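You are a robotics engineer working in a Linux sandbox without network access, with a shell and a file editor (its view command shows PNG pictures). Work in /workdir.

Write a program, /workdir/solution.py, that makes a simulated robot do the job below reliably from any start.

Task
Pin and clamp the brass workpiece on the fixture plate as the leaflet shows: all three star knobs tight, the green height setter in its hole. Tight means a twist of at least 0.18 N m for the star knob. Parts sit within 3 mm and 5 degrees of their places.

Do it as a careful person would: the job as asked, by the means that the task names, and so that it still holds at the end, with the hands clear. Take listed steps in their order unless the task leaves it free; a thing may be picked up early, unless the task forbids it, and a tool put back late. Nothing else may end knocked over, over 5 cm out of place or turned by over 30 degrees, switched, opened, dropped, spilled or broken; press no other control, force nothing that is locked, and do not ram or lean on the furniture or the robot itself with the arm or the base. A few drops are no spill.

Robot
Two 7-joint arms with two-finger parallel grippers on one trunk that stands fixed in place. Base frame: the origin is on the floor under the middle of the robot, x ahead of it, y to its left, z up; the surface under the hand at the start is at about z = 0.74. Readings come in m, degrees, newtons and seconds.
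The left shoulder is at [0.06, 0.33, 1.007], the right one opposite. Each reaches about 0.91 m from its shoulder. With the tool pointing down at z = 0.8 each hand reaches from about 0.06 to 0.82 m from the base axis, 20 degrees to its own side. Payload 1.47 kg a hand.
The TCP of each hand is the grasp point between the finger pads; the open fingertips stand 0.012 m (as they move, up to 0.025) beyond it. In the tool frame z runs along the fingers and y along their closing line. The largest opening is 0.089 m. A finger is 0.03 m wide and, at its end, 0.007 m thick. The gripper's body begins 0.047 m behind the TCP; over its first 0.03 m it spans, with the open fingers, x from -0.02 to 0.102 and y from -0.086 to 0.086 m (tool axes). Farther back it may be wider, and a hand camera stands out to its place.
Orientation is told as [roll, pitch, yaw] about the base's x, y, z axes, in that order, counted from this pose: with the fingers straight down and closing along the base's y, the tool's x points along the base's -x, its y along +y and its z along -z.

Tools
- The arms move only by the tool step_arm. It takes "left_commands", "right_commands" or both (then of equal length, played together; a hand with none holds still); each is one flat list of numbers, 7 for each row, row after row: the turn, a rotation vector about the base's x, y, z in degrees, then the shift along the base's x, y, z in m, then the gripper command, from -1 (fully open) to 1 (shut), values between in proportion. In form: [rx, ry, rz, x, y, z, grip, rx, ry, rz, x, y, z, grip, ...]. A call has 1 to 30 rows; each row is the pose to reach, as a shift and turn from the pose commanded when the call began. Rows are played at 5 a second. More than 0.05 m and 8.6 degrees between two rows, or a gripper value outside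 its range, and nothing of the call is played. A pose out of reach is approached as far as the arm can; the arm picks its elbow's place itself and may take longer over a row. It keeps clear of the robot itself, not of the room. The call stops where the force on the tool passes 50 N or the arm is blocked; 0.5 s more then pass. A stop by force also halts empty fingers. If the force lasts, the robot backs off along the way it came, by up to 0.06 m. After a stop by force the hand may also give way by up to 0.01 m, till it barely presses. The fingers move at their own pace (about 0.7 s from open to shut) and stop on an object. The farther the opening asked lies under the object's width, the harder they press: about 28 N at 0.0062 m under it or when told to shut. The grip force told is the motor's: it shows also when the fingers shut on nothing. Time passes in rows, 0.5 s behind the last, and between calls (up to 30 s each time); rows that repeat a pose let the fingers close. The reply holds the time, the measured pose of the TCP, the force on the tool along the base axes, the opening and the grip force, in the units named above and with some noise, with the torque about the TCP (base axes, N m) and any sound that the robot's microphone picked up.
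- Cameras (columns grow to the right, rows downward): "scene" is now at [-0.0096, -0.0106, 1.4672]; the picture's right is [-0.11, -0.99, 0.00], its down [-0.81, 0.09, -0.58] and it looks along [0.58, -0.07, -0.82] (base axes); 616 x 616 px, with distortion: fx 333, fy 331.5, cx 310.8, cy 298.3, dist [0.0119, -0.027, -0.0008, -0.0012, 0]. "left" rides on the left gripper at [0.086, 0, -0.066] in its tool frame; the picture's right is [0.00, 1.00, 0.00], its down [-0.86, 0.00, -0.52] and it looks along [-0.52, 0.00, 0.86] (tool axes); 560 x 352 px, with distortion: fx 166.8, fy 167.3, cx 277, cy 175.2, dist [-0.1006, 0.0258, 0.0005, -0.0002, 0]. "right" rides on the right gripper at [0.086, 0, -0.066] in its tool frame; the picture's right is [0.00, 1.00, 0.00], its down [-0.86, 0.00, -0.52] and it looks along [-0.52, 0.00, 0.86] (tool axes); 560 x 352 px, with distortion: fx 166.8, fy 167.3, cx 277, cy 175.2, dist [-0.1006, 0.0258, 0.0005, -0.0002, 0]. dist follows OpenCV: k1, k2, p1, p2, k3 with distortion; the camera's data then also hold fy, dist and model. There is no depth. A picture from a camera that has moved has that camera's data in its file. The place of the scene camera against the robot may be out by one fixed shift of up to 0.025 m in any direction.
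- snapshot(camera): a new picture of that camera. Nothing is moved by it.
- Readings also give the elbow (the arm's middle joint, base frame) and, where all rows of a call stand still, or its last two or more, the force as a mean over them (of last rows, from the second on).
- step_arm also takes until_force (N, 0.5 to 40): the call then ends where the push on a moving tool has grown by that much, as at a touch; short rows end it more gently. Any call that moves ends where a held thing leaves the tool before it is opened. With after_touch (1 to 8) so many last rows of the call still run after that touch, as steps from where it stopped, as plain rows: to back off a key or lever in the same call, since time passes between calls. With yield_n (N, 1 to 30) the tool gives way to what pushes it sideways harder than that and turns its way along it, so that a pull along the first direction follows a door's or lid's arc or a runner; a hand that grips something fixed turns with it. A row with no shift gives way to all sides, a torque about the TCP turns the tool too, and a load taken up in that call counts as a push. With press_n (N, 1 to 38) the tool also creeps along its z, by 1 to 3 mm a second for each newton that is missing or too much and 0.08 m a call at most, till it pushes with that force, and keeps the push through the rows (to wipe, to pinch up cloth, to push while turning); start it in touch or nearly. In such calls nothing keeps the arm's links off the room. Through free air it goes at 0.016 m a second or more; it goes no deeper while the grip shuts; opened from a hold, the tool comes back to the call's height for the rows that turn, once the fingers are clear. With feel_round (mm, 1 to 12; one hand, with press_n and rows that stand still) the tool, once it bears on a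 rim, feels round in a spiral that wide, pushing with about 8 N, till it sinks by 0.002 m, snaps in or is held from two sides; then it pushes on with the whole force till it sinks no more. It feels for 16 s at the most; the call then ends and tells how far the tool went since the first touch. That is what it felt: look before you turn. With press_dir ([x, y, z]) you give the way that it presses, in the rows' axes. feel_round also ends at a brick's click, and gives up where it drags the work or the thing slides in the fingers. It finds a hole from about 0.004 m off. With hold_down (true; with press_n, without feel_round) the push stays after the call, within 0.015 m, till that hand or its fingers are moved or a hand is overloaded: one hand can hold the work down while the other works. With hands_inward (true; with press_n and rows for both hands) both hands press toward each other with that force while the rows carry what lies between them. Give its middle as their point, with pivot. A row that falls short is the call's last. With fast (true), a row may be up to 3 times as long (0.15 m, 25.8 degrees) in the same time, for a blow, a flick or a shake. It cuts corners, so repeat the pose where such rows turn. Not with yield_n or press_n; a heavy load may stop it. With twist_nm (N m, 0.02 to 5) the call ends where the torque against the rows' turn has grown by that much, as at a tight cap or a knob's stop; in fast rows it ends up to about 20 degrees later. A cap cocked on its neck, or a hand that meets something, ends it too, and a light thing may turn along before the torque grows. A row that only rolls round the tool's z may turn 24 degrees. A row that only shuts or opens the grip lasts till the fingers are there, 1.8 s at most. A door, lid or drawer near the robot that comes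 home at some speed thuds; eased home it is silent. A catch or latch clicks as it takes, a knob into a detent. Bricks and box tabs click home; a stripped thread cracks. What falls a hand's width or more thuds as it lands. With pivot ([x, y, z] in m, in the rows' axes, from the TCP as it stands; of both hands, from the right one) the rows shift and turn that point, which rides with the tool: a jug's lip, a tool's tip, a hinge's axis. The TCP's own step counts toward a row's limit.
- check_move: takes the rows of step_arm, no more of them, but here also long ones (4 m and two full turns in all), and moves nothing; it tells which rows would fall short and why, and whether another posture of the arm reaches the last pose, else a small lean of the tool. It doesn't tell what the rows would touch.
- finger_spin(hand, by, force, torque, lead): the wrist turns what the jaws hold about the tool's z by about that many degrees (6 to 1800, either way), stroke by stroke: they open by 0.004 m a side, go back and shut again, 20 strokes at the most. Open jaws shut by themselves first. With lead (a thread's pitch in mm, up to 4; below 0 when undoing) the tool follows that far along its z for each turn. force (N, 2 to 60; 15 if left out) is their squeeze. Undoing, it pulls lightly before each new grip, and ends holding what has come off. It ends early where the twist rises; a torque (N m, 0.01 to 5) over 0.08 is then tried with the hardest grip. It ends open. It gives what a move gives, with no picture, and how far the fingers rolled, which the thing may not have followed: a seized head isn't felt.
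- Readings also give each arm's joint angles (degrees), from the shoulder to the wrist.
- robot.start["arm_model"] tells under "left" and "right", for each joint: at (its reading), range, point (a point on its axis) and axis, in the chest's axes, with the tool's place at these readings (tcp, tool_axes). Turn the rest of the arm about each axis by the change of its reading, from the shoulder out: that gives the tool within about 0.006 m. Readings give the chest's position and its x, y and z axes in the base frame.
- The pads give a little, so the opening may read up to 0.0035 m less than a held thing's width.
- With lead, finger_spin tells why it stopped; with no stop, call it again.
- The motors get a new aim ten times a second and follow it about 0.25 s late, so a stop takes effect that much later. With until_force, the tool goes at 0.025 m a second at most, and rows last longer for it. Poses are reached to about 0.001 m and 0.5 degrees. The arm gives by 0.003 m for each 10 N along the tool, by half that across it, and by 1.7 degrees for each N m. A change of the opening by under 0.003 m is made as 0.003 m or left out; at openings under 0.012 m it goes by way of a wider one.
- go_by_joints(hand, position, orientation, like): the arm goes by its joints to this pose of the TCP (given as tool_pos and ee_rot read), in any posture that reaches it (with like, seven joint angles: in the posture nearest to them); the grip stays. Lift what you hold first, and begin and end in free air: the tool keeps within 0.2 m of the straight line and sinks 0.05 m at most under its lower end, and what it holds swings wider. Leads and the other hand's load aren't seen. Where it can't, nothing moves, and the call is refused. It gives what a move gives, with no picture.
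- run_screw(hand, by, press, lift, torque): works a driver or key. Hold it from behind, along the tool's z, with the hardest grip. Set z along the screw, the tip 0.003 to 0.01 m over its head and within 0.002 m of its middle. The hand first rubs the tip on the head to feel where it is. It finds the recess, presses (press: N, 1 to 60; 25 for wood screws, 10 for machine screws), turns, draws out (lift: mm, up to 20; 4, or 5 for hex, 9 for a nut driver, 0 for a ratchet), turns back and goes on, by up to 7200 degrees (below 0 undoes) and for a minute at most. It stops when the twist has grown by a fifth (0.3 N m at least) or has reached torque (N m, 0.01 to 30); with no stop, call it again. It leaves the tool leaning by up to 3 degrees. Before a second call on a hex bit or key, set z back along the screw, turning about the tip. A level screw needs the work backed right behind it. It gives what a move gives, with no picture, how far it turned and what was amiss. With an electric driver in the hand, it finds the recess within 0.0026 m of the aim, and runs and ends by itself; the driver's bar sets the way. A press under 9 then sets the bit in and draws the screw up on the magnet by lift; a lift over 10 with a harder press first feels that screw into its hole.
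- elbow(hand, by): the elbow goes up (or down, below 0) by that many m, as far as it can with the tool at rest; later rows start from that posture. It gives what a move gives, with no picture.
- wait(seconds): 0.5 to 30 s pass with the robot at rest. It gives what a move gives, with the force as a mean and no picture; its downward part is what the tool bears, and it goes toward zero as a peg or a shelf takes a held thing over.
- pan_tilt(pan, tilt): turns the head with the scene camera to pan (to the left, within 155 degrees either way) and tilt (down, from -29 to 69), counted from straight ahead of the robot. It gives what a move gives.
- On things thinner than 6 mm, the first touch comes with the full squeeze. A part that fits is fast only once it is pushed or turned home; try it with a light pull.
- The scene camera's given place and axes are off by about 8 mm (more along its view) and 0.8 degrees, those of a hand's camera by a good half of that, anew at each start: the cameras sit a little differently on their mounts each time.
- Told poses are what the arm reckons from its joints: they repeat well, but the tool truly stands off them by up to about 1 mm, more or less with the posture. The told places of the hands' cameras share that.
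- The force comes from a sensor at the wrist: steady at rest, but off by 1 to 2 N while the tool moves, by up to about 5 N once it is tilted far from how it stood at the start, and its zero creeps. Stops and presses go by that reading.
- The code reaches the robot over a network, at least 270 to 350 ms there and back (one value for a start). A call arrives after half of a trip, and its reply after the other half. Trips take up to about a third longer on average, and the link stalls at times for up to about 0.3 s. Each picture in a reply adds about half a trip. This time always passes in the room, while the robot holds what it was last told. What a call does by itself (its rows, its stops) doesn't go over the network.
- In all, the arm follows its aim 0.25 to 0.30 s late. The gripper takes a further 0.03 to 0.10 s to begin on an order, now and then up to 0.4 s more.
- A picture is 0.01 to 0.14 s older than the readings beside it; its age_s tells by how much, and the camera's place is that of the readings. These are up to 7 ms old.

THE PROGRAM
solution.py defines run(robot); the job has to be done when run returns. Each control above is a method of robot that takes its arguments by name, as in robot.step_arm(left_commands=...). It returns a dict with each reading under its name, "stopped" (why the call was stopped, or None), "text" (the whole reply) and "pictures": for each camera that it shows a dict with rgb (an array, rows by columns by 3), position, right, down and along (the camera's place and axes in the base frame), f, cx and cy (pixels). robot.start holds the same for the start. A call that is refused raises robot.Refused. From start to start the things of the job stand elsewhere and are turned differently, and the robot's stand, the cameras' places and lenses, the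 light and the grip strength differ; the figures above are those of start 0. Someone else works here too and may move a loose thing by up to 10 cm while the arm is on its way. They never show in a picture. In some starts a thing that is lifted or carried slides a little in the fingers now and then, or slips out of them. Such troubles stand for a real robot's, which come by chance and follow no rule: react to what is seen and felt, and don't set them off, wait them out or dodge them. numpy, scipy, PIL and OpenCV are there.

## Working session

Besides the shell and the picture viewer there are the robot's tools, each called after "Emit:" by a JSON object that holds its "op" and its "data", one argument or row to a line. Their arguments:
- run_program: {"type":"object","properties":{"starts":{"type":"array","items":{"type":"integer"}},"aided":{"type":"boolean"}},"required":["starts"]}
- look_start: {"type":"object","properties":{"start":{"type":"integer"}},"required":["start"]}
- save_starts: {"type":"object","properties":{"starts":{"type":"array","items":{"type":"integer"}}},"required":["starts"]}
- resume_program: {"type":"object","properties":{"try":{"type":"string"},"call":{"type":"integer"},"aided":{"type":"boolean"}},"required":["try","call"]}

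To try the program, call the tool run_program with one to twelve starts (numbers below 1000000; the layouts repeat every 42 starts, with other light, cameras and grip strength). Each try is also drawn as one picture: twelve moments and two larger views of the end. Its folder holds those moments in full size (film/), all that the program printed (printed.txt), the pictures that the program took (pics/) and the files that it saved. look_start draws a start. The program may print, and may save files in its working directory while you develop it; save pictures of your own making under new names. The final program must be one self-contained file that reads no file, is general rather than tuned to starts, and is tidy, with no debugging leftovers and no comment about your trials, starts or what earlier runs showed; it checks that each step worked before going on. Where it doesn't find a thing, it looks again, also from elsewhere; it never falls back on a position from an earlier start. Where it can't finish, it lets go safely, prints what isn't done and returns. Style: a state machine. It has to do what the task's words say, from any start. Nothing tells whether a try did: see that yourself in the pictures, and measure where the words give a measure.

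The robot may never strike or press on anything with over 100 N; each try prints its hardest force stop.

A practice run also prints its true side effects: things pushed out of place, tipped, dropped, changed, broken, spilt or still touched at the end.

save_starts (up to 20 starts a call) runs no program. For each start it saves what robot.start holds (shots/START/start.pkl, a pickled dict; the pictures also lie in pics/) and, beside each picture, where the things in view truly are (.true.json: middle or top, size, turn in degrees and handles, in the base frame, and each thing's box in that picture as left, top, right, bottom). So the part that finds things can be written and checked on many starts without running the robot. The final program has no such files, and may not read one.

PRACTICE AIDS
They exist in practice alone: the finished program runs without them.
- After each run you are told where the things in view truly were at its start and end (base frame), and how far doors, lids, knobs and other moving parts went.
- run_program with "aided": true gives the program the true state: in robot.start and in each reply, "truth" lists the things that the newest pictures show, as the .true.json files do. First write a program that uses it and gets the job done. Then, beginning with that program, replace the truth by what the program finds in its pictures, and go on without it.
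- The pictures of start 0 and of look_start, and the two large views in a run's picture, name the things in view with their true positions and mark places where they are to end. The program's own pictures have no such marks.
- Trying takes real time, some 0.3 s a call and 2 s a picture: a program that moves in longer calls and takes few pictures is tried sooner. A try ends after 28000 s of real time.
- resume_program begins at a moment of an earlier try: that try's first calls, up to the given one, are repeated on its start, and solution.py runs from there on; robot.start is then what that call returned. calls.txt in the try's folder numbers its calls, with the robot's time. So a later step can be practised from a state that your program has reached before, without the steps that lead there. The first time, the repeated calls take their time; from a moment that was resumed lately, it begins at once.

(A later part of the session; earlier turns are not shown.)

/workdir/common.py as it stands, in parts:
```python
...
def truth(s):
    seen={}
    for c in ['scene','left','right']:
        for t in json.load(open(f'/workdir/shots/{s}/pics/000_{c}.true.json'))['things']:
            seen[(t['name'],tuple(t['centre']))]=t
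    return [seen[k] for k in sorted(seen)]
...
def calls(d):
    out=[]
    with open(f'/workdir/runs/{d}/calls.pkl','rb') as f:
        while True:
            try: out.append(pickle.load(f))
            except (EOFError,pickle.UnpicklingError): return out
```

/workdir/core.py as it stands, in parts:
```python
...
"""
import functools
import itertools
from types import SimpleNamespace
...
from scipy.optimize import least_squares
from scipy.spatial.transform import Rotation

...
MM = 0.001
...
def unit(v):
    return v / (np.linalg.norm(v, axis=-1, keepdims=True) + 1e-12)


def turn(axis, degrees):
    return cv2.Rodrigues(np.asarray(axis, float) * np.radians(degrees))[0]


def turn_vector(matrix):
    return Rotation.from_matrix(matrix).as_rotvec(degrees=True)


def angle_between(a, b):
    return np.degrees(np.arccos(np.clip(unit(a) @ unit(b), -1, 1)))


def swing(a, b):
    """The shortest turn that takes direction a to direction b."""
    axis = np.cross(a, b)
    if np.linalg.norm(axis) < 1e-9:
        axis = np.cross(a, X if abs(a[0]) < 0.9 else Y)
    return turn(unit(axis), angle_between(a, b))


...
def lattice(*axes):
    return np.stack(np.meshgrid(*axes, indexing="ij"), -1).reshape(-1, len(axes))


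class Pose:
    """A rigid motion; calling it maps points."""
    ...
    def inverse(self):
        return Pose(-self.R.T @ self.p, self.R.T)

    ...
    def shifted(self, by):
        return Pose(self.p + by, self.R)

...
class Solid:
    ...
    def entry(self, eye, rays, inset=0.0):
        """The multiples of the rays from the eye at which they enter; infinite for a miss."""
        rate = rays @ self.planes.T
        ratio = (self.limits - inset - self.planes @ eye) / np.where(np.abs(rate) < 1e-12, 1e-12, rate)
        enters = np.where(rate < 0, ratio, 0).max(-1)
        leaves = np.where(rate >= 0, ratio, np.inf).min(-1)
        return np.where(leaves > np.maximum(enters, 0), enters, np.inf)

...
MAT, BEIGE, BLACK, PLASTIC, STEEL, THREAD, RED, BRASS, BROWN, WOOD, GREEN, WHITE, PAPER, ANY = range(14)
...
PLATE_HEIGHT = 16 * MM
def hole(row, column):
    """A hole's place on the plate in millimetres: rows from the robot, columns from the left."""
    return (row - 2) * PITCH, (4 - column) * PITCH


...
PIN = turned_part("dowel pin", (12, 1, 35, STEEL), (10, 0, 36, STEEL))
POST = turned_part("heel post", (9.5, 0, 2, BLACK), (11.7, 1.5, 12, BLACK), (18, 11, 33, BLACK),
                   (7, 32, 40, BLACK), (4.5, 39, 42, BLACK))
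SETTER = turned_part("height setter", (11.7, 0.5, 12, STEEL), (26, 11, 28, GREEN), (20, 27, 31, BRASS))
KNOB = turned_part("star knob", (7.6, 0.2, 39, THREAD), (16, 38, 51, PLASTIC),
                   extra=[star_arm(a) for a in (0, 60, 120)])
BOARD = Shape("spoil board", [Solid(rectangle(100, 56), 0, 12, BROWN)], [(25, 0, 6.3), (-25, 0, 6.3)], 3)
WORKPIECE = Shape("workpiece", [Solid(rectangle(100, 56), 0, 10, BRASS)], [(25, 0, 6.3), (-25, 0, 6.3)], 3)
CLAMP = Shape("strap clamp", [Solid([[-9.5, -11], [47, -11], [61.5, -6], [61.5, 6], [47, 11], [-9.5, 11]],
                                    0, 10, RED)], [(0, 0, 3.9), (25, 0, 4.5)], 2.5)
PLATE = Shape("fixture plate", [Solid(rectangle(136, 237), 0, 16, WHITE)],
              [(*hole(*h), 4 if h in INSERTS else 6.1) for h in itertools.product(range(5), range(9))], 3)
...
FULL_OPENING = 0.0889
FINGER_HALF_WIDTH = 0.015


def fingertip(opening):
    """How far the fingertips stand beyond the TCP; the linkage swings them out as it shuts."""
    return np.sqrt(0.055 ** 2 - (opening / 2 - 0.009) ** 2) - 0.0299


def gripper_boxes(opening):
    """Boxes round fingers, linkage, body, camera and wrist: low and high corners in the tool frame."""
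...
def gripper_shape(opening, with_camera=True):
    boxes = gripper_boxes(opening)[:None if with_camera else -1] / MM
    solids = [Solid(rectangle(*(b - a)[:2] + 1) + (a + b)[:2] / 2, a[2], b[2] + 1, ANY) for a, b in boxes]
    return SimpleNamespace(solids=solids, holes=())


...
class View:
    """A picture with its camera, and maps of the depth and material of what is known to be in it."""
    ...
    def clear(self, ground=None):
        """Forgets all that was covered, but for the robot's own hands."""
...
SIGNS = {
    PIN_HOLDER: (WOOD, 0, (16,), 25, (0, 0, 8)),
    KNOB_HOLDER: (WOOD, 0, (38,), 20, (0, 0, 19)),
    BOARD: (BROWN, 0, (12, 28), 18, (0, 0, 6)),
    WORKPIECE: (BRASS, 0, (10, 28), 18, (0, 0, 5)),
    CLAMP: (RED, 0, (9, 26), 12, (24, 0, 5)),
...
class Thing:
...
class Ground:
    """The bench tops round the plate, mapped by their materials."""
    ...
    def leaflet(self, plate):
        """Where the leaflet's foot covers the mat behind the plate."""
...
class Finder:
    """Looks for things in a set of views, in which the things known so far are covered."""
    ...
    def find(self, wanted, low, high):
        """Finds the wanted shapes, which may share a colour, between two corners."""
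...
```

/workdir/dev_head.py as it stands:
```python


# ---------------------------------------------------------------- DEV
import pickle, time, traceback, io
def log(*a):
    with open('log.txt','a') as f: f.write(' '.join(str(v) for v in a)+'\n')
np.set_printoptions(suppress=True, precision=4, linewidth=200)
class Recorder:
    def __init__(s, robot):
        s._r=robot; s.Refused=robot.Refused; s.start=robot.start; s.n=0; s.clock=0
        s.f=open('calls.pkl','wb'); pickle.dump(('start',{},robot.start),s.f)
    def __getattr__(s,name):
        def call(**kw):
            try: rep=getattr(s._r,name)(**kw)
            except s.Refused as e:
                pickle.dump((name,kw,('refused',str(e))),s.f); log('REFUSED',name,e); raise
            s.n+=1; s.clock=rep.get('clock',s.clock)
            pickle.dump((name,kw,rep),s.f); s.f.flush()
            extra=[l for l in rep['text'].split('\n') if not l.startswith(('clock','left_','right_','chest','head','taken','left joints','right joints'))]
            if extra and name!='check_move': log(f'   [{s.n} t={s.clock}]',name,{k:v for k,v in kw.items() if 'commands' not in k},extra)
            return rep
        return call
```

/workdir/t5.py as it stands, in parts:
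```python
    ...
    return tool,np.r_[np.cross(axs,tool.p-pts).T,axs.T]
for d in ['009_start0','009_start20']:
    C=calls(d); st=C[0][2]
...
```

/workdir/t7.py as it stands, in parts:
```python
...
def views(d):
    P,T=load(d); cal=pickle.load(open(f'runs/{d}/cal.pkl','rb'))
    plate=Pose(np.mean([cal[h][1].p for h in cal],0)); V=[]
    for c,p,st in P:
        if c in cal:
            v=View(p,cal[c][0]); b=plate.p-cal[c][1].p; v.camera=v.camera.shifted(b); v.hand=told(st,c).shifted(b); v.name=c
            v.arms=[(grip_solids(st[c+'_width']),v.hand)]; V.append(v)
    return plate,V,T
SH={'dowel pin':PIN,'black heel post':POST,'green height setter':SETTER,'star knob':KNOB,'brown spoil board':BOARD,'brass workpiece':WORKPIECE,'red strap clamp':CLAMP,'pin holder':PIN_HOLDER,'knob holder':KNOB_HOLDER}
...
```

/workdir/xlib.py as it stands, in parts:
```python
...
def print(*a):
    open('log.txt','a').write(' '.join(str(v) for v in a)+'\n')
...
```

View /workdir/v/a.png

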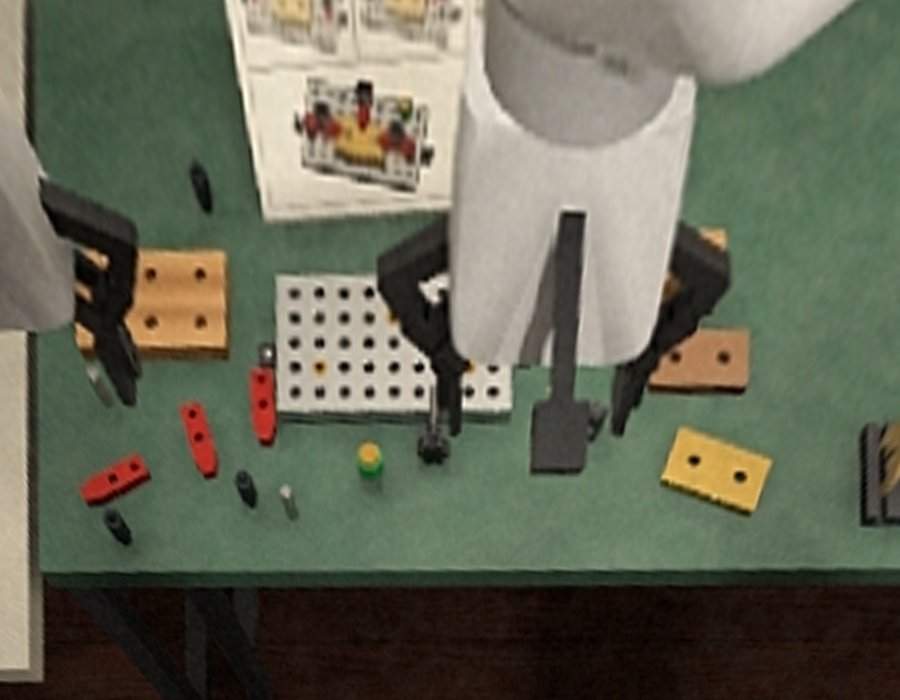

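```bash
cd /workdir
cat > build.sh <<'E'
#!/bin/bash
# build.sh            -> final solution.py ; build.sh dev.py -> sources + dev helpers + that file
cd /workdir
cat src/*.py > core.py; echo "log = lambda *a: None" >> core.py
if [ -z "$1" ]; then cat src/*.py | grep -v '#DEV$' > solution.py; else cat src/*.py dev_head.py "$@" > solution.py; fi
python3 -c "import ast;ast.parse(open('solution.py').read())"
E
sed -i "s/\(log('offer'.*\)$/\1 #DEV/" src/c_work_finder.py
cat > src/d_motion.py <<'E'


# ---------------------------------------------------------------- arms

DOWN = np.diag([-1.0, 1.0, -1.0])
UPPER_ARM, FOREARM, WRIST_OFFSET, TOOL_LENGTH = 0.2977, 0.3512, 0.076, 0.247
MAX_STRETCH, MAX_ROLL = 0.643, 168


class Trouble(Exception):
    """A step did not go as planned."""


def tool_axes(direction, yaw):
    return swing(-Z, direction) @ turn(Z, yaw) @ DOWN


def yaw_of(axes):
    upright = swing(axes[:, 2], -Z) @ axes @ DOWN
    return np.degrees(np.arctan2(upright[1, 0], upright[0, 0]))


def wrapped(degrees):
    return (degrees + 180) % 360 - 180


def across(v, axis):
    """The direction of the part of v that is square to the axis."""
    return unit(v - (v @ axis) * axis)


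class Link:
    """The robot's controls, with the newest readings."""

    def __init__(self, robot):
        self.robot = robot
        self.reading = robot.start

    def call(self, control, **arguments):
        try:
            reply = getattr(self.robot, control)(**arguments)
        except self.robot.Refused as refusal:
            raise Trouble(f"{control} was refused: {refusal}") from None
        if "left_tool_pos" in reply:
            self.reading = reply
        return reply

    def picture(self, camera):
        return self.call("snapshot", camera=camera)["pictures"][camera]


class Hand:
    """One arm with its gripper and camera. Poses are in the frame in which the plate was measured."""

    def __init__(self, link, name):
        self.link, self.name = link, name
        self.side = 1 if name == "left" else -1
        self.shoulder = np.array(link.reading["chest position"]) + link.robot.start["arm_model"][name]["point"][0]
        self.rest = Pose((0.36, 0.5 * self.side, 0.98), tool_axes(-Z, 90 * self.side))
        self.bias, self.mount = np.zeros(3), Pose()
        self.aim, self.grip = self.told, -1.0
        self.part, self.in_hand = None, None
        self.other = None

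    def read(self, what):
        return np.array(self.link.reading[f"{self.name}_{what}"], float)

    @property
    def told(self):
        return Pose(self.read("tool_pos"), Rotation.from_euler("xyz", self.read("ee_rot"), True).as_matrix() @ DOWN)

    @property
    def pose(self):
        return self.told.shifted(self.bias)

    @property
    def goal(self):
        return self.aim.shifted(self.bias)

    @property
    def opening(self):
        return float(self.read("width"))

    def posture(self, pose):
        """For a tool pose, with the elbow up: the way from shoulder to wrist, the last joint's angle, wrist and elbow."""
        behind = pose.p - TOOL_LENGTH * pose.axis
        elbow = self.shoulder + 0.2 * Z
        for _ in range(3):
            inward = across(elbow - behind, pose.axis)
            wrist = behind + WRIST_OFFSET * inward
            stretch, line = np.linalg.norm(wrist - self.shoulder), unit(wrist - self.shoulder)
            along = min(0.999 * UPPER_ARM, (stretch ** 2 + UPPER_ARM ** 2 - FOREARM ** 2) / (2 * stretch))
            elbow = self.shoulder + along * line + np.sqrt(abs(UPPER_ARM ** 2 - along ** 2)) * across(Z, line)
        x, y, _ = inward @ pose.R
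        return stretch, self.side * np.degrees(np.arctan2(-y, -x)), wrist, elbow

    def strain(self, pose):
        """What a pose costs the arm; infinite where it is out of reach."""
        stretch, roll, _, _ = self.posture(pose)
        if not 0.25 < stretch < MAX_STRETCH or abs(roll) > MAX_ROLL:
            return np.inf
        return (max(0, stretch - 0.61) / 0.025) ** 2 + max(0, 0.33 - stretch) / 0.04 + max(0, abs(roll) - 135) / 30

    def eased(self, pose):
        """The pose, drawn in towards the shoulder as far as the arm needs."""
        while self.posture(pose)[0] > 0.62:
            pose = pose.shifted(0.01 * unit(self.shoulder - pose.p))
        return pose

    def cloud(self, pose, opening):
        """Points on the gripper and the forearm."""
        _, _, wrist, elbow = self.posture(pose)
        spine = np.r_[np.linspace(pose.p - 0.3 * pose.axis, wrist, 4), np.linspace(wrist, elbow, 14)]
        return np.r_[pose(gripper_cloud(round(opening, 3))),
                     (spine[:, None] + 0.05 * np.r_[np.eye(3), -np.eye(3)]).reshape(-1, 3)]

    def unwound_yaw(self, pose, roll=None):
        roll = self.posture(pose)[1] if roll is None else roll
        outward = pose.p - TOOL_LENGTH * pose.axis - self.shoulder
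        near = np.degrees(np.arctan2(outward[1], outward[0])) + self.side * (roll + 180)
        return near + wrapped(yaw_of(pose.R) - near)

    def path(self, goals, pace=0.045, sweep=8.2):
        """Poses, one for each row, through the goals; the wrist turns the way that its last joint allows."""
        poses, start = [], self.goal
        yaw = self.unwound_yaw(start, self.read("joint angles")[6])
        for goal in goals:
            slight = np.linalg.norm(turn_vector(goal.R @ start.R.T)) < 8 and np.linalg.norm(goal.p - start.p) < 0.08
            end = yaw + wrapped(yaw_of(goal.R) - yaw) if slight else self.unwound_yaw(goal)
            tip = turn_vector(swing(start.axis, goal.axis))
            count = max(1, int(np.ceil(np.linalg.norm(goal.p - start.p) / pace)),
                        int(np.ceil(np.hypot(np.linalg.norm(tip), end - yaw) / sweep)))
            while True:
                leg = [Pose(start.p + s * (goal.p - start.p), tool_axes(turn(tip, s) @ start.axis, yaw + s * (end - yaw)))
                       for s in np.arange(count + 1) / count]
                if max(np.linalg.norm(turn_vector(b.R @ a.R.T)) for a, b in zip(leg, leg[1:])) <= sweep + 0.1:
                    break
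                count += 1
            poses += leg[1:] + [goal]
            start, yaw = goal, end
        return poses

    def play(self, poses, **options):
        """Plays poses as rows; tells why the robot stopped, if it did."""
        poses = [p.shifted(-self.bias) for p in poses]
        while poses:
            rows = []
            for pose in poses[:30]:
                spin = turn_vector(pose.R @ self.aim.R.T)
                if np.linalg.norm(spin) > 170:
                    break
                rows.append([*spin, *(pose.p - self.aim.p), self.grip])
            reply = self.link.call("step_arm", **{f"{self.name}_commands": np.ravel(rows).tolist()}, **options)
            self.aim, poses = poses[len(rows) - 1], poses[len(rows):]
            miss = np.linalg.norm(self.told.p - self.aim.p), np.linalg.norm(turn_vector(self.told.R @ self.aim.R.T))
            log('      miss', self.name, (self.told.p - self.aim.p) / MM, turn_vector(self.told.R @ self.aim.R.T).round(2), 'F', self.read('force'), 'w', self.opening, 'q', self.read('joint angles'), 'n', self.link.robot.n) #DEV
            if reply["stopped"] or ("out of reach" in reply["text"] and (miss[0] > 2 * MM or miss[1] > 1.5)):
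                self.aim = self.told
                return reply["stopped"] or "out of reach"
        return None

    def set_grip(self, opening):
        self.grip = float(np.clip(1 - 2 * opening / FULL_OPENING, -1, 1))

    def move(self, *goals, pace=0.045):
        """Goes through free air to the goals."""
        stop = self.play(self.path(goals, pace))
        if stop:
            raise Trouble(f"the {self.name} hand stopped: {stop}")

    def feel(self, goal, force, pace=0.005):
        """Goes straight towards a goal till the push grows by that force; tells whether it did."""
        stop = self.play(self.path([goal], pace), until_force=force)
        if stop and "as much as was asked" not in stop:
            raise Trouble(f"the {self.name} hand stopped: {stop}")
        return bool(stop)

    def open_to(self, opening):
        self.set_grip(opening)
        self.play([self.goal])

    def go_by_joints(self, pose):
        """Takes up a pose with the elbow up and the upper arm unrolled."""
        stretch, roll, wrist, elbow = self.posture(pose)
        outward = wrist - self.shoulder
        like = [-self.side * np.degrees(np.arctan2(outward[1], outward[0])), angle_between(elbow - self.shoulder, Z) - 10,
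                0, 110, 0, 75, roll]
        self.aim = pose.shifted(-self.bias)
        try:
            self.link.call("go_by_joints", hand=self.name, position=self.aim.p.tolist(), like=like,
                           orientation=Rotation.from_matrix(pose.R @ DOWN).as_euler("xyz", True).tolist())
        finally:
            if np.linalg.norm(self.told.p - self.aim.p) > 2 * MM or angle_between(self.told.R[0], self.aim.R[0]) > 2:
                self.aim = self.told

    def raise_elbow(self):
        """Brings the elbow back up where it has drifted to the side."""
        if abs(self.read("joint angles")[2]) > 25 and abs(self.read("joint angles")[1]) > 12:
            self.link.call("elbow", hand=self.name, by=0.2)
        if abs(self.read("joint angles")[2]) > 25:
            self.go_by_joints(self.goal)

    def view(self):
        """A picture from this hand's camera, in which both hands are accounted for."""
        view = View(self.link.picture(self.name), self.mount)
        view.camera = view.camera.shifted(self.bias)
        view.arms = [(gripper_shape(h.opening, h is not self), h.pose) for h in (self, self.other)]
        view.clear()
        return view
E
python3 - <<'E'
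import re
s=open('src/b_shapes.py').read()
s+='''

@functools.cache
def gripper_cloud(opening):
    """Points along the edges of the gripper's boxes."""
    lines = []
    for box, axis in itertools.product(gripper_boxes(opening), range(3)):
        ticks = [np.linspace(*box[:, k], 2 + (k == axis) * int(np.ptp(box[:, k]) / 0.008)) for k in range(3)]
        lines.append(lattice(*ticks))
    return np.concatenate(lines)
'''
open('src/b_shapes.py','w').write(s)
E
python3 - <<'E'
from common import calls
import numpy as np
for n,k,r in calls('009_start0')[:12]:
    if n!='snapshot': print(n,r['left_joint angles'],r['left_tool_pos'],r['left_ee_rot'],r['right_joint angles'],r['right_tool_pos'],r['right_ee_rot'])
E
```

```text
start [83.6, -41.0, -46.1, 119.6, -28.3, 91.2, -135.2] [0.4013, 0.2305, 1.0813] [0.0, -0.1, 0.0] [30.5, -4.5, 0.1, 110.1, 0.0, 74.5, -149.4] [0.4526, -0.0979, 1.0391] [0.0, 0.0, 0.0]
step_arm [54.4, -77.1, -43.5, 138.1, -44.8, 107.6, -154.4] [0.3, 0.4593, 1.0203] [0.0, -0.2, 0.1] [30.5, -4.5, 0.1, 110.1, 0.0, 74.5, -149.3] [0.4525, -0.0977, 1.0391] [0.0, 0.0, 0.0]
step_arm [54.4, -77.0, -43.5, 138.1, -44.8, 107.7, -154.5] [0.3002, 0.4593, 1.0202] [0.0, -0.1, 0.0] [33.8, -60.5, -39.6, 140.6, -33.7, 92.6, -170.1] [0.2994, -0.4599, 1.0194] [0.0, 0.0, 0.0]
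pan_tilt [54.4, -77.0, -43.5, 138.1, -44.9, 107.7, -154.5] [0.3001, 0.4598, 1.0202] [0.0, -0.1, 0.0] [33.8, -60.5, -39.6, 140.6, -33.7, 92.6, -170.1] [0.2995, -0.4598, 1.0194] [0.0, 0.0, 0.0]
step_arm [74.1, -63.8, -62.0, 145.2, -53.0, 83.1, -136.4] [0.384, 0.3397, 0.916] [0.1, 0.0, 0.0] [33.8, -60.5, -39.6, 140.6, -33.8, 92.6, -170.1] [0.2994, -0.4599, 1.0194] [0.0, 0.0, -0.1]
step_arm [107.0, -54.8, -86.6, 111.9, -55.9, 80.2, -143.1] [0.5546, 0.3402, 0.916] [0.1, 0.0, 0.0] [33.7, -60.5, -39.6, 140.6, -33.8, 92.6, -170.1] [0.2993, -0.4601, 1.0194] [-0.1, 0.0, -0.1]
step_arm [138.3, -51.2, -94.7, 103.4, -52.6, 78.1, -123.9] [0.5539, 0.1302, 0.9157] [0.0, -0.1, 0.0] [33.7, -60.5, -39.6, 140.6, -33.8, 92.6, -170.1] [0.2993, -0.4601, 1.0194] [0.0, 0.0, -0.1]
step_arm [113.7, -51.0, -70.0, 136.0, -49.2, 74.4, -108.9] [0.384, 0.1301, 0.9158] [-0.1, 0.0, 0.0] [33.8, -60.5, -39.6, 140.6, -33.7, 92.6, -170.1] [0.2994, -0.4598, 1.0194] [0.0, 0.0, 0.0]
```

```bash
cd /workdir; cat > src/e_planning.py <<'E'


# ---------------------------------------------------------------- planning

# Round parts, in millimetres. From the top: the width gripped, and the heights down to which the fingers may reach.
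TOP_GRIPS = {PIN: (12, (16, 21)), POST: (18, (15, 23)), SETTER: (26, (14,)), KNOB: (28, (48.5,))}
# At the foot, to hand them over: the width gripped, and the heights between which the fingers touch.
FOOT_GRIPS = {PIN: (12, 0, 18.5), POST: (18, 11, 20.5), SETTER: (12, 0, 9.8), KNOB: (8, 0, 35)}
APPROACH = 45 * MM


def spins(step):
    return [Pose(R=turn(Z, degrees)) for degrees in range(0, 360, step)]


def cheapest(options, extra=lambda item: 0):
    """The best of (cost, item) pairs once a further cost, which is dear to work out, has been added."""
    best = (np.inf, None)
    for cost, item in sorted(options, key=lambda option: option[0]):
        if cost >= best[0]:
            break
        best = min(best, (cost + extra(item), item), key=lambda option: option[0])
    return best


def clearance(points, tool, boxes):
    """How near points come to boxes in the tool frame, up to 3 cm."""
    local = tool.inverse(points)
    local = local[((local > boxes.min((0, 1)) - 0.03) & (local < boxes.max((0, 1)) + 0.03)).all(1)]
    return min(np.maximum(low - local, local - high).max(1).min(initial=0.03) for low, high in boxes)


class Grasp:
    """A way to hold a part: the tool's pose in the part's frame, and the jaws' openings."""

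    def __init__(self, fingertips, approach, closing, width, cost, spare=12):
        self.width, self.opening, self.cost = width * MM, (width + spare) * MM, cost
        self.tool = Pose(np.multiply(fingertips, MM) - fingertip(self.width) * approach,
                         np.c_[np.cross(closing, approach), closing, approach])


@functools.cache
def setting_grasps(shape):
    """Grasps from above, in which a part can be put in its place."""
    grasps = []
    for lean in (0, 4, -4, 8, -8) if shape is KNOB else (0, 10, -10, 20, -20, 30, -30):
        approach = turn(Y, -lean) @ -Z
        rise = 15.5 * abs(approach[0])
        if shape.round:
            width, lows = TOP_GRIPS[shape]
            cost = abs(lean) if shape is KNOB else (lean / 18) ** 2
            grasps += [Grasp((8 * approach[0], 0, low + rise), approach, Y, width, cost + 0.5 * i, 15 if shape is KNOB else 12)
                       for i, low in enumerate(lows)]
        else:
            middle, width = (25, 22) if shape is CLAMP else (0, 56)
            ahead = np.sign(lean) * 15 * (abs(lean) / 37 - 1 - approach[2])
            grasps += [Grasp((middle + ahead + shift, 0, 1.8 + rise), approach, closing, width, (lean / 12) ** 2 + abs(shift) / 4)
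                       for closing in (Y, -Y) for shift in ((0, -8, 8) if shape is CLAMP else (0,))]
    return grasps


@functools.cache
def foot_grasps(shape):
    """Grasps of a round part that leave its top free for the other hand."""
    width, low, high = FOOT_GRIPS[shape]
    grasps = []
    for slant, past in [*itertools.product((0, 15, 30), (4.3, 7, 11)), (60, 16), (75, 16), (90, 15.5)]:
        approach = turn(Y, -slant) @ X
        cos, _, sin = approach
        fingertips = np.array([past - 15.5 * sin, 0, high - 15.5 * cos])
        on_axis = np.arange(low, high)[:, None] * Z - fingertips
        touch = ((on_axis @ approach < -1) & (np.abs(on_axis @ np.cross(Y, approach)) < 15)).sum()
        if touch >= 7:
            grasps += [Grasp(fingertips, approach, closing, width, 8 / touch + 2 / past + slant / 60, 14) for closing in (Y, -Y)]
    return grasps


def grips_round(shape, foot=False):
    """The turns about its own axis in which a part may be gripped."""
    return spins(360 if not shape.round else 60 if shape is KNOB and not foot else 15)


def at_rest(shape, pose):
    """The nearest attitude in which a part rests on a level top."""
    tilt = angle_between(pose.axis, Z)
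    if not shape.round or tilt < 35:
        return swing(pose.axis, Z) @ pose.R
    return swing(pose.axis, -Z if tilt > 155 else across(pose.axis, Z)) @ pose.R


class Place:
    """Where a part is to go; lead is the last stretch, on which it is guided by a hole or a pin."""

    def __init__(self, shape, pose, lead, turns, label=None):
        self.shape, self.pose, self.lead, self.turns, self.label = shape, pose, lead * MM, turns, label
        self.part, self.done = None, False


def leaflet_places(plate):
    """The places of all parts, in the order of the leaflet."""
    steps = [(PIN, (1, 3), -12, 12, 0, "left pin"), (PIN, (1, 5), -12, 12, 0, "right pin"),
             (BOARD, (1, 4), 0, 24, 90, "spoil board"), (WORKPIECE, (1, 4), 12, 12, 90, "workpiece"),
             (POST, (4, 4), -11, 11, 0, "far post"), (POST, (1, 0), -11, 11, 0, "left post"),
             (POST, (1, 8), -11, 11, 0, "right post"),
             (CLAMP, (4, 4), 22, 9, 180, "far clamp"), (CLAMP, (1, 0), 22, 9, -90, "left clamp"),
             (CLAMP, (1, 8), 22, 9, 90, "right clamp"),
             (KNOB, (3, 4), 0, 32, 0, "far knob"), (KNOB, (1, 1), 0, 32, 0, "left knob"),
             (KNOB, (1, 7), 0, 32, 0, "right knob"),
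             (SETTER, (4, 7), -11, 11, 0, "height setter")]
    return [Place(shape, plate @ Pose(np.r_[hole(*cell), level] * MM + PLATE_HEIGHT * Z, turn(Z, yaw)), lead,
                  spins(15 if shape.round else 360 if shape is CLAMP else 180), label)
            for shape, cell, level, lead, yaw, label in steps]


class Planner:
    """Knows what stands on the bench, and finds grasps, ways and viewpoints that keep clear of it."""

    def __init__(self, hands, plate):
        self.hands, self.plate = hands, plate
        self.things, self.clutter, self.ground = [], np.zeros((0, 3)), None

    def obstacles(self, but=(), near=None):
        points = np.concatenate([self.clutter] + [t.cloud for t in self.things if t not in but])
        points = points[points[:, 2] > self.plate.p[2] + MM]
        return points if near is None else points[np.linalg.norm(points - near, axis=1) < 0.25]

    def room(self, points, tool, boxes):
        corners = np.stack([boxes[:, list(k), range(3)] for k in itertools.product((0, 1), repeat=3)])
        return min(clearance(points, tool, boxes), (corners @ tool.R[2]).min() + tool.p[2] - self.plate.p[2])

    def crowding(self, points, tool, grasp):
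        """What it costs to open and shut the jaws among these points."""
        boxes = np.r_[gripper_boxes(grasp.opening), gripper_boxes(grasp.width)[[0, 5]]]
        if self.room(points, tool, boxes) < 0:
            return np.inf
        return (max(0, 5 * MM - self.room(points, tool.shifted(4 * MM * Z), boxes)) / (2 * MM)) ** 2

    def best_hold(self, hand, poses, grasp, points, rise):
        """The cheapest of a part's poses for this grasp, with room to come down from a height."""
        options = []
        for pose in poses:
            tool = pose @ grasp.tool
            lean = angle_between(tool.axis, -Z)
            if lean < 50 and abs(tool.R[2, 1]) < 0.45:
                strain = hand.strain(tool.shifted(rise * Z))
                options.append((strain + (lean / 30) ** 2 + (tool.R[2, 1] / 0.3) ** 2, pose))
        return cheapest(options, lambda pose: hand.strain(pose @ grasp.tool) / 4
                        + self.crowding(points, pose @ grasp.tool, grasp))

    def picks(self, hand, part, foot, but=()):
        """The ways in which a hand can pick a part up, cheapest first."""
        points, found = self.obstacles((part, *but), part.centre), []
        poses = [part.pose] + [part.pose @ Pose(PIN.height * Z, turn(X, 180))] * (part.shape is PIN)
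        for pose, grasp in itertools.product(poses, (foot_grasps if foot else setting_grasps)(part.shape)):
            cost, spun = self.best_hold(hand, [pose @ s for s in grips_round(part.shape, foot)], grasp, points, 0.03)
            if spun:
                found.append(SimpleNamespace(cost=cost + grasp.cost, hand=hand, part=part, pose=pose, grasp=grasp,
                                             held=pose.inverse @ spun @ grasp.tool))
        return sorted(found, key=lambda pick: pick.cost)

    def setting(self, hand, grasp, place, but):
        """The cost and the part's best pose for putting it in a place with this grasp."""
        points = self.obstacles(but, place.pose.p)
        return self.best_hold(hand, [place.pose @ s for s in place.turns], grasp, points, place.lead + 0.012)

    def in_the_way(self, place, loose):
        """The loose parts that lie where a part has to pass on its way into a place."""
        def blocks(part):
            local = place.pose.inverse(part.cloud)
            local[:, 2] = np.where(local[:, 2] > 0, place.shape.height * 0.8, local[:, 2])
            return place.shape.gap(local).min() < 3 * MM
        return [part for part in loose if blocks(part)]

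    def plan(self, parts, place, but=()):
        """The cheapest way to bring one of the parts into a place: directly, or else by a handover."""
        settings = functools.cache(lambda hand, grasp, part: self.setting(hand, grasp, place, (part, *but))[0])
        picks = [pick for part in parts for hand in self.hands for pick in self.picks(hand, part, False, but)]
        cost, pick = cheapest([(p.cost, p) for p in picks], lambda p: settings(p.hand, p.grasp, p.part))
        if pick:
            return SimpleNamespace(cost=cost, pick=pick, handover=None, place=place)
        if not place.shape.round:
            return None
        plans = []
        for pick in (pick for part in parts for hand in self.hands for pick in self.picks(hand, part, True, but)):
            for grasp in setting_grasps(place.shape):
                cost = pick.cost + grasp.cost + settings(pick.hand.other, grasp, pick.part)
                plans.append((cost, SimpleNamespace(cost=cost, pick=pick, grasp=grasp, place=place)))
        for cost, plan in sorted(plans, key=lambda option: option[0])[:40]:
            plan.handover = cost < np.inf and self.handover(plan.pick, plan.grasp)
            if plan.handover:
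                return plan
        return None

    def handover(self, pick, grasp):
        """Where and how the hands can meet so that the other one takes the part over by its top."""
        giver, taker, shape = pick.hand, pick.hand.other, pick.part.shape
        givers_boxes, takers_boxes = gripper_boxes(pick.grasp.opening), gripper_boxes(grasp.opening)
        options = []
        for held in (spin @ grasp.tool for spin in grips_round(shape)[::1 if shape is KNOB else 2]):
            gap = min(clearance(held(gripper_cloud(grasp.opening)), pick.held, givers_boxes),
                      clearance(pick.held(gripper_cloud(pick.grasp.opening)), held, takers_boxes))
            bodies = clearance(held(gripper_cloud(grasp.opening)), pick.held, givers_boxes[-4:])
            if gap < 1.5 * MM or bodies < 15 * MM:
                continue
            apart = unit(pick.held.axis - held.axis)
            down = across(pick.held.axis + held.axis + 1e-3 * pick.held.R[:, 0], apart)
            upright = np.c_[-Z, -giver.side * Y, np.cross(Z, giver.side * Y)] @ np.array([down, apart, np.cross(down, apart)])
            for yaw, pitch, ahead in itertools.product((0, 25, -25), (0, 25, -25, 90, -90, 180), (-0.125, -0.085)):
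                axes = turn(Z, yaw) @ turn(Y, pitch) @ upright
                leans = [angle_between(axes @ h.axis, -Z) for h in (pick.held, held)]
                if max(leans) < 100:
                    pose = Pose(np.r_[self.plate.p[0] + ahead, 0, self.plate.p[2]] - axes @ shape.centre, axes)
                    cost = sum(leans) / 30 + abs(yaw) / 40 + 10 * ahead - 30 * bodies
                    options.append((cost, SimpleNamespace(pose=pose, held=held, grasp=grasp)))
        points = self.obstacles((pick.part,))

        def height_cost(meeting):
            for height in (0.08, 0.1, 0.125, 0.15, 0.18):
                pose = meeting.pose.shifted(height * Z)
                strain = giver.strain(pose @ pick.held) + taker.strain(pose @ meeting.held)
                if strain == np.inf:
                    break
                if min(self.room(points, pose @ pick.held, givers_boxes),
                       self.room(points, pose @ meeting.held, takers_boxes)) > 0.022:
                    meeting.pose = pose
                    return strain + 8 * (height - 0.08)
            return np.inf

        return cheapest(options, height_cost)[1]

    def spare_places(self, part):
        """Free spots on the mat where a part can be put down, or for an upright knob, free holes."""
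        attitude = at_rest(part.shape, part.pose)
        if part.shape is KNOB and attitude[2, 2] > 0.5:
            holes = [Place(KNOB, self.plate.shifted(np.r_[hole(*cell), 4] * MM), 12, spins(15))
                     for cell in ((4, 1), (4, 0), (3, 0), (4, 8), (3, 8))]
            return [p for p in holes if not self.in_the_way(p, [t for t in self.things if t.shape in SIGNS and t is not part])]
        ground = self.ground
        free = cv2.distanceTransform((ground.map == MAT).astype(np.uint8), cv2.DIST_L2, 5).ravel() * ground.CELL
        spots = ground.points[free > part.shape.radius + 0.035]
        spots = spots[cKDTree(self.obstacles((part,))[:, :2]).query(spots[:, :2])[0] > part.shape.radius + 0.014]
        places = []
        while len(spots) and len(places) < 10:
            spot = spots[np.argmin(sum(np.linalg.norm(spots - hand.shoulder, axis=1) ** 4 for hand in self.hands))]
            spots = spots[np.linalg.norm(spots - spot, axis=1) > 0.035]
            places.append(spot)
        return [Place(part.shape, Pose(spot - (axes @ part.shape.centre) * (1, 1, 0)
                                       - (part.shape.rims[:, :3] @ axes[2]).min() * Z, axes), 0, spins(360))
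                for spot in places for axes in (turn(Z, yaw) @ attitude for yaw in range(0, 360, 45))]

    def plan_aside(self, part, then=None):
        """A way to put a part down out of the way; if then is given, so that it can go on from there to that place."""
        picks = [pick for hand in self.hands for foot in {False, part.shape.round}
                 for pick in self.picks(hand, part, foot)]
        checks = 0
        for pick in sorted(picks, key=lambda pick: pick.cost)[:6]:
            grasp = copy.copy(pick.grasp)
            grasp.tool = pick.held
            for place in self.spare_places(Thing(part.shape, pick.pose)):
                if self.setting(pick.hand, grasp, place, (part,))[0] > 3:
                    continue
                onward = then and self.plan([Thing(part.shape, place.pose)], then, (part,))
                if not then or (onward and onward.cost < 8 + checks):
                    return SimpleNamespace(pick=pick, handover=None, place=place)
                checks += 1
                if checks % 16 == 0:
                    break
        return None

    def route(self, hand, goal, opening):
        """Goals that take a hand, with what it holds, clear of everything to a pose."""
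        start, boxes = hand.goal, gripper_boxes(opening)
        if hand.part:
            cloud = hand.in_hand(hand.part.shape.cloud)
            boxes = np.r_[boxes, [[cloud.min(0), cloud.max(0)]]]
        points = np.r_[self.obstacles((hand.part,)), hand.other.cloud(hand.other.pose, hand.other.opening)]
        needs = [self.room(points, pose, boxes) - MM for pose in (start, goal)]
        ways = [[goal]]
        for draw, rise in itertools.product((0, 0.07, 0.15), (0, 0.03, 0.07, 0.12, 0.18)):
            level = max(start.p[2], goal.p[2]) + rise
            ways.append([hand.eased(Pose(np.r_[p.p[:2], level] + draw * across(hand.shoulder - p.p, Z), p.R))
                         for p in (start, goal)] + [goal])
        best = (-np.inf, None)
        for way in ways:
            shortfall = 0
            for pose in hand.path(way, 0.02):
                need = min(0.022, *(n + 0.4 * np.linalg.norm(pose.p - end.p) for n, end in zip(needs, (start, goal))))
                shortfall = min(shortfall, self.room(points, pose, boxes) - need, MAX_STRETCH + 2 * MM - hand.posture(pose)[0])
                if shortfall < best[0]:
                    break
            if shortfall >= 0:
                return way
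            best = max(best, (shortfall, way), key=lambda option: option[0])
        if best[0] < -0.012:
            raise Trouble(f"no clear way for the {hand.name} hand")
        return best[1]

    def viewpoint(self, hand, point, offset, direction, yaw):
        """A clear tool pose that has the point at an offset; it leans, turns and rises as far as it must."""
        axis = np.cross(across(point - hand.shoulder, Z), Z)
        options = []
        for lean, more, rise in itertools.product(range(-10, 61, 5), (0, 15, -15, 30, -30), (0, 0.03, 0.07)):
            axes = tool_axes(turn(axis, lean) @ direction, yaw + more)
            options.append((abs(lean) / 15 + abs(more) / 30 + 30 * rise, Pose(point + rise * Z - axes @ offset, axes)))
        points, boxes = self.obstacles(), gripper_boxes(FULL_OPENING)
        return cheapest(options, lambda pose: hand.strain(pose) + (0 if self.room(points, pose, boxes) > 0.025 else np.inf))[1]

    def watch_pose(self, worker, tools, point):
        """A pose from which the other hand sees a point from the side, while the worker goes through these poses."""
        hand = worker.other
        sight = unit(tools[0](CAMERA_IN_TOOL) - point)
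        homeward = across(hand.shoulder - point, Z)
        options = []
        for swivel, elevation, distance, roll in itertools.product(range(-30, 91, 15), (35, 45, 55), (0.08, 0.11, 0.15, 0.2),
                                                                   (0, 45, -45, 90, -90)):
            outward = turn(Z, -hand.side * swivel) @ homeward
            direction = -(np.cos(np.radians(elevation)) * outward + np.sin(np.radians(elevation)) * Z)
            below = across(-Z, direction)
            axes = turn(direction, roll) @ np.c_[below, np.cross(direction, below), direction]
            pose = Pose(point - distance * direction, axes)
            cross = np.linalg.norm(np.cross(sight, unit(pose(CAMERA_IN_TOOL) - point)))
            options.append((20 * distance + 1.5 / max(cross, 0.05) + abs(swivel) / 90, pose))
        points, boxes = self.obstacles((worker.part,), point), gripper_boxes(FULL_OPENING)
        arm = np.concatenate([worker.cloud(tool, worker.opening + 0.012) for tool in tools])
        screens = [(gripper_shape(worker.opening), tools[0])] + [(t.shape, t.pose) for t in self.things if t is not worker.part]

        def trouble(pose):
            strain, eye = hand.strain(pose), pose(CAMERA_IN_TOOL)
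            if strain == np.inf or self.room(points, pose, boxes) < 0.015 or clearance(arm, pose, boxes) < 0.025:
                return np.inf
            hidden = any(np.isfinite(solid.entry(at.inverse(eye), (point - eye) @ at.R)) and
                         solid.entry(at.inverse(eye), (point - eye) @ at.R) < 1
                         for shape, at in screens for solid in shape.solids)
            return strain + 3 * hidden

        return cheapest(options, trouble)[1]
E
python3 - <<'E'
s=open('src/a_geometry.py').read()
s=s.replace("import functools\n","import copy\nimport functools\n").replace("from scipy.spatial.transform","from scipy.spatial import cKDTree\nfrom scipy.spatial.transform")
open('src/a_geometry.py','w').write(s)
s=open('src/b_shapes.py').read()
s=s.replace("FINGER_HALF_WIDTH = 0.015\n","CAMERA_IN_TOOL = np.array([0.086, 0, -0.066])\n")
open('src/b_shapes.py','w').write(s)
s=open('src/e_planning.py').read()
s=s.replace("""            hidden = any(np.isfinite(solid.entry(at.inverse(eye), (point - eye) @ at.R)) and
                         solid.entry(at.inverse(eye), (point - eye) @ at.R) < 1
                         for shape, at in screens for solid in shape.solids)
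            return strain + 3 * hidden
""","""            return strain + 3 * any(solid.entry(at.inverse(eye), (point - eye) @ at.R) < 1
                                    for shape, at in screens for solid in shape.solids)
""")
open('src/e_planning.py','w').write(s)
E
./build.sh; python3 -c "
from common import *
import collections
c=collections.Counter()
for s in range(42):
    n=collections.Counter(t['name'] for t in truth(s))
    c[sum(n[k] for k in ('dowel pin','black heel post','green height setter','star knob','brown spoil board','brass workpiece','red strap clamp'))]+=1
print(c)
print([ (t['name'],t['centre'],t['yaw'],t['tilt'],t['size']) for t in truth(4) if 'knob' in t['name'] or 'leaflet' in t['name']])
print([ (t['name'],t['centre'],t['yaw'],t['tilt']) for t in truth(0) if t['tilt']])
"; python3 - <<'E'
import sys; sys.path.insert(0,'/workdir')
from t7 import *
import core
for d in ('009_start0','009_start20'):
    plate,V,T=views(d); ground=Ground(V,plate)
    F=Finder(V,ground,[Thing(PLATE,plate)]); lo,hi=plate.p[:2]+[-.22,-.46],plate.p[:2]+[.33,.43]
    for g in F.find([KNOB]*3+[POST]*3,lo,hi)+F.find([SETTER],lo,hi):
        t=min([t for t in T if SH.get(t['name']) is g.shape],key=lambda t:np.linalg.norm(g.centre-t['centre']))
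        if t['tilt']: print(g.shape.name,t['yaw'],t['tilt'],np.degrees(np.arctan2(g.pose.axis[1],g.pose.axis[0])).round(),angle_between(g.pose.axis,Z).round(), np.degrees(np.arctan2(g.pose.R[1,0],g.pose.R[0,0])).round(),g.pose.R[2].round(2))
E
```

```text
Counter({14: 41, 13: 1})
[('knob holder', [0.683, -0.31, 0.759], -90.0, 0, [0.156, 0.046, 0.038]), ('star knob', [0.531, -0.073, 0.75], 2.0, 78, [0.033, 0.028, 0.064]), ('star knob', [0.547, -0.156, 0.759], -145.0, 99, [0.033, 0.028, 0.064]), ('star knob', [0.746, -0.179, 0.754], 139.0, 90, [0.033, 0.028, 0.064])]
[('black heel post', [0.652, 0.257, 0.749], 91.0, 90), ('green height setter', [0.594, 0.143, 0.753], -159.0, 90), ('star knob', [0.39, -0.052, 0.754], 91.0, 90), ('star knob', [0.415, -0.251, 0.754], -159.0, 90), ('star knob', [0.665, -0.176, 0.754], 23.0, 90)]
star knob 91.0 90 1.0 90.0 91.0 [0.01 1.   0.  ]
star knob -159.0 90 111.0 89.0 -159.0 [0.   1.   0.01]
star knob 23.0 90 -68.0 89.0 22.0 [0.01 1.   0.02]
heel post 91.0 90 1.0 90.0 91.0 [ 0.1   0.99 -0.01]
height setter -159.0 90 -70.0 90.0 20.0 [-0.12  0.99 -0.01]
star knob -57.0 90 -147.0 89.0 -57.0 [0.01 1.   0.01]
star knob -153.0 90 120.0 89.0 -151.0 [-0.05  1.    0.01]
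heel post 91.0 90 -179.0 91.0 -89.0 [ 0.16  0.99 -0.01]
star knob -20.0 95 -112.0 90.0 -22.0 [-0.06  1.    0.  ]
```

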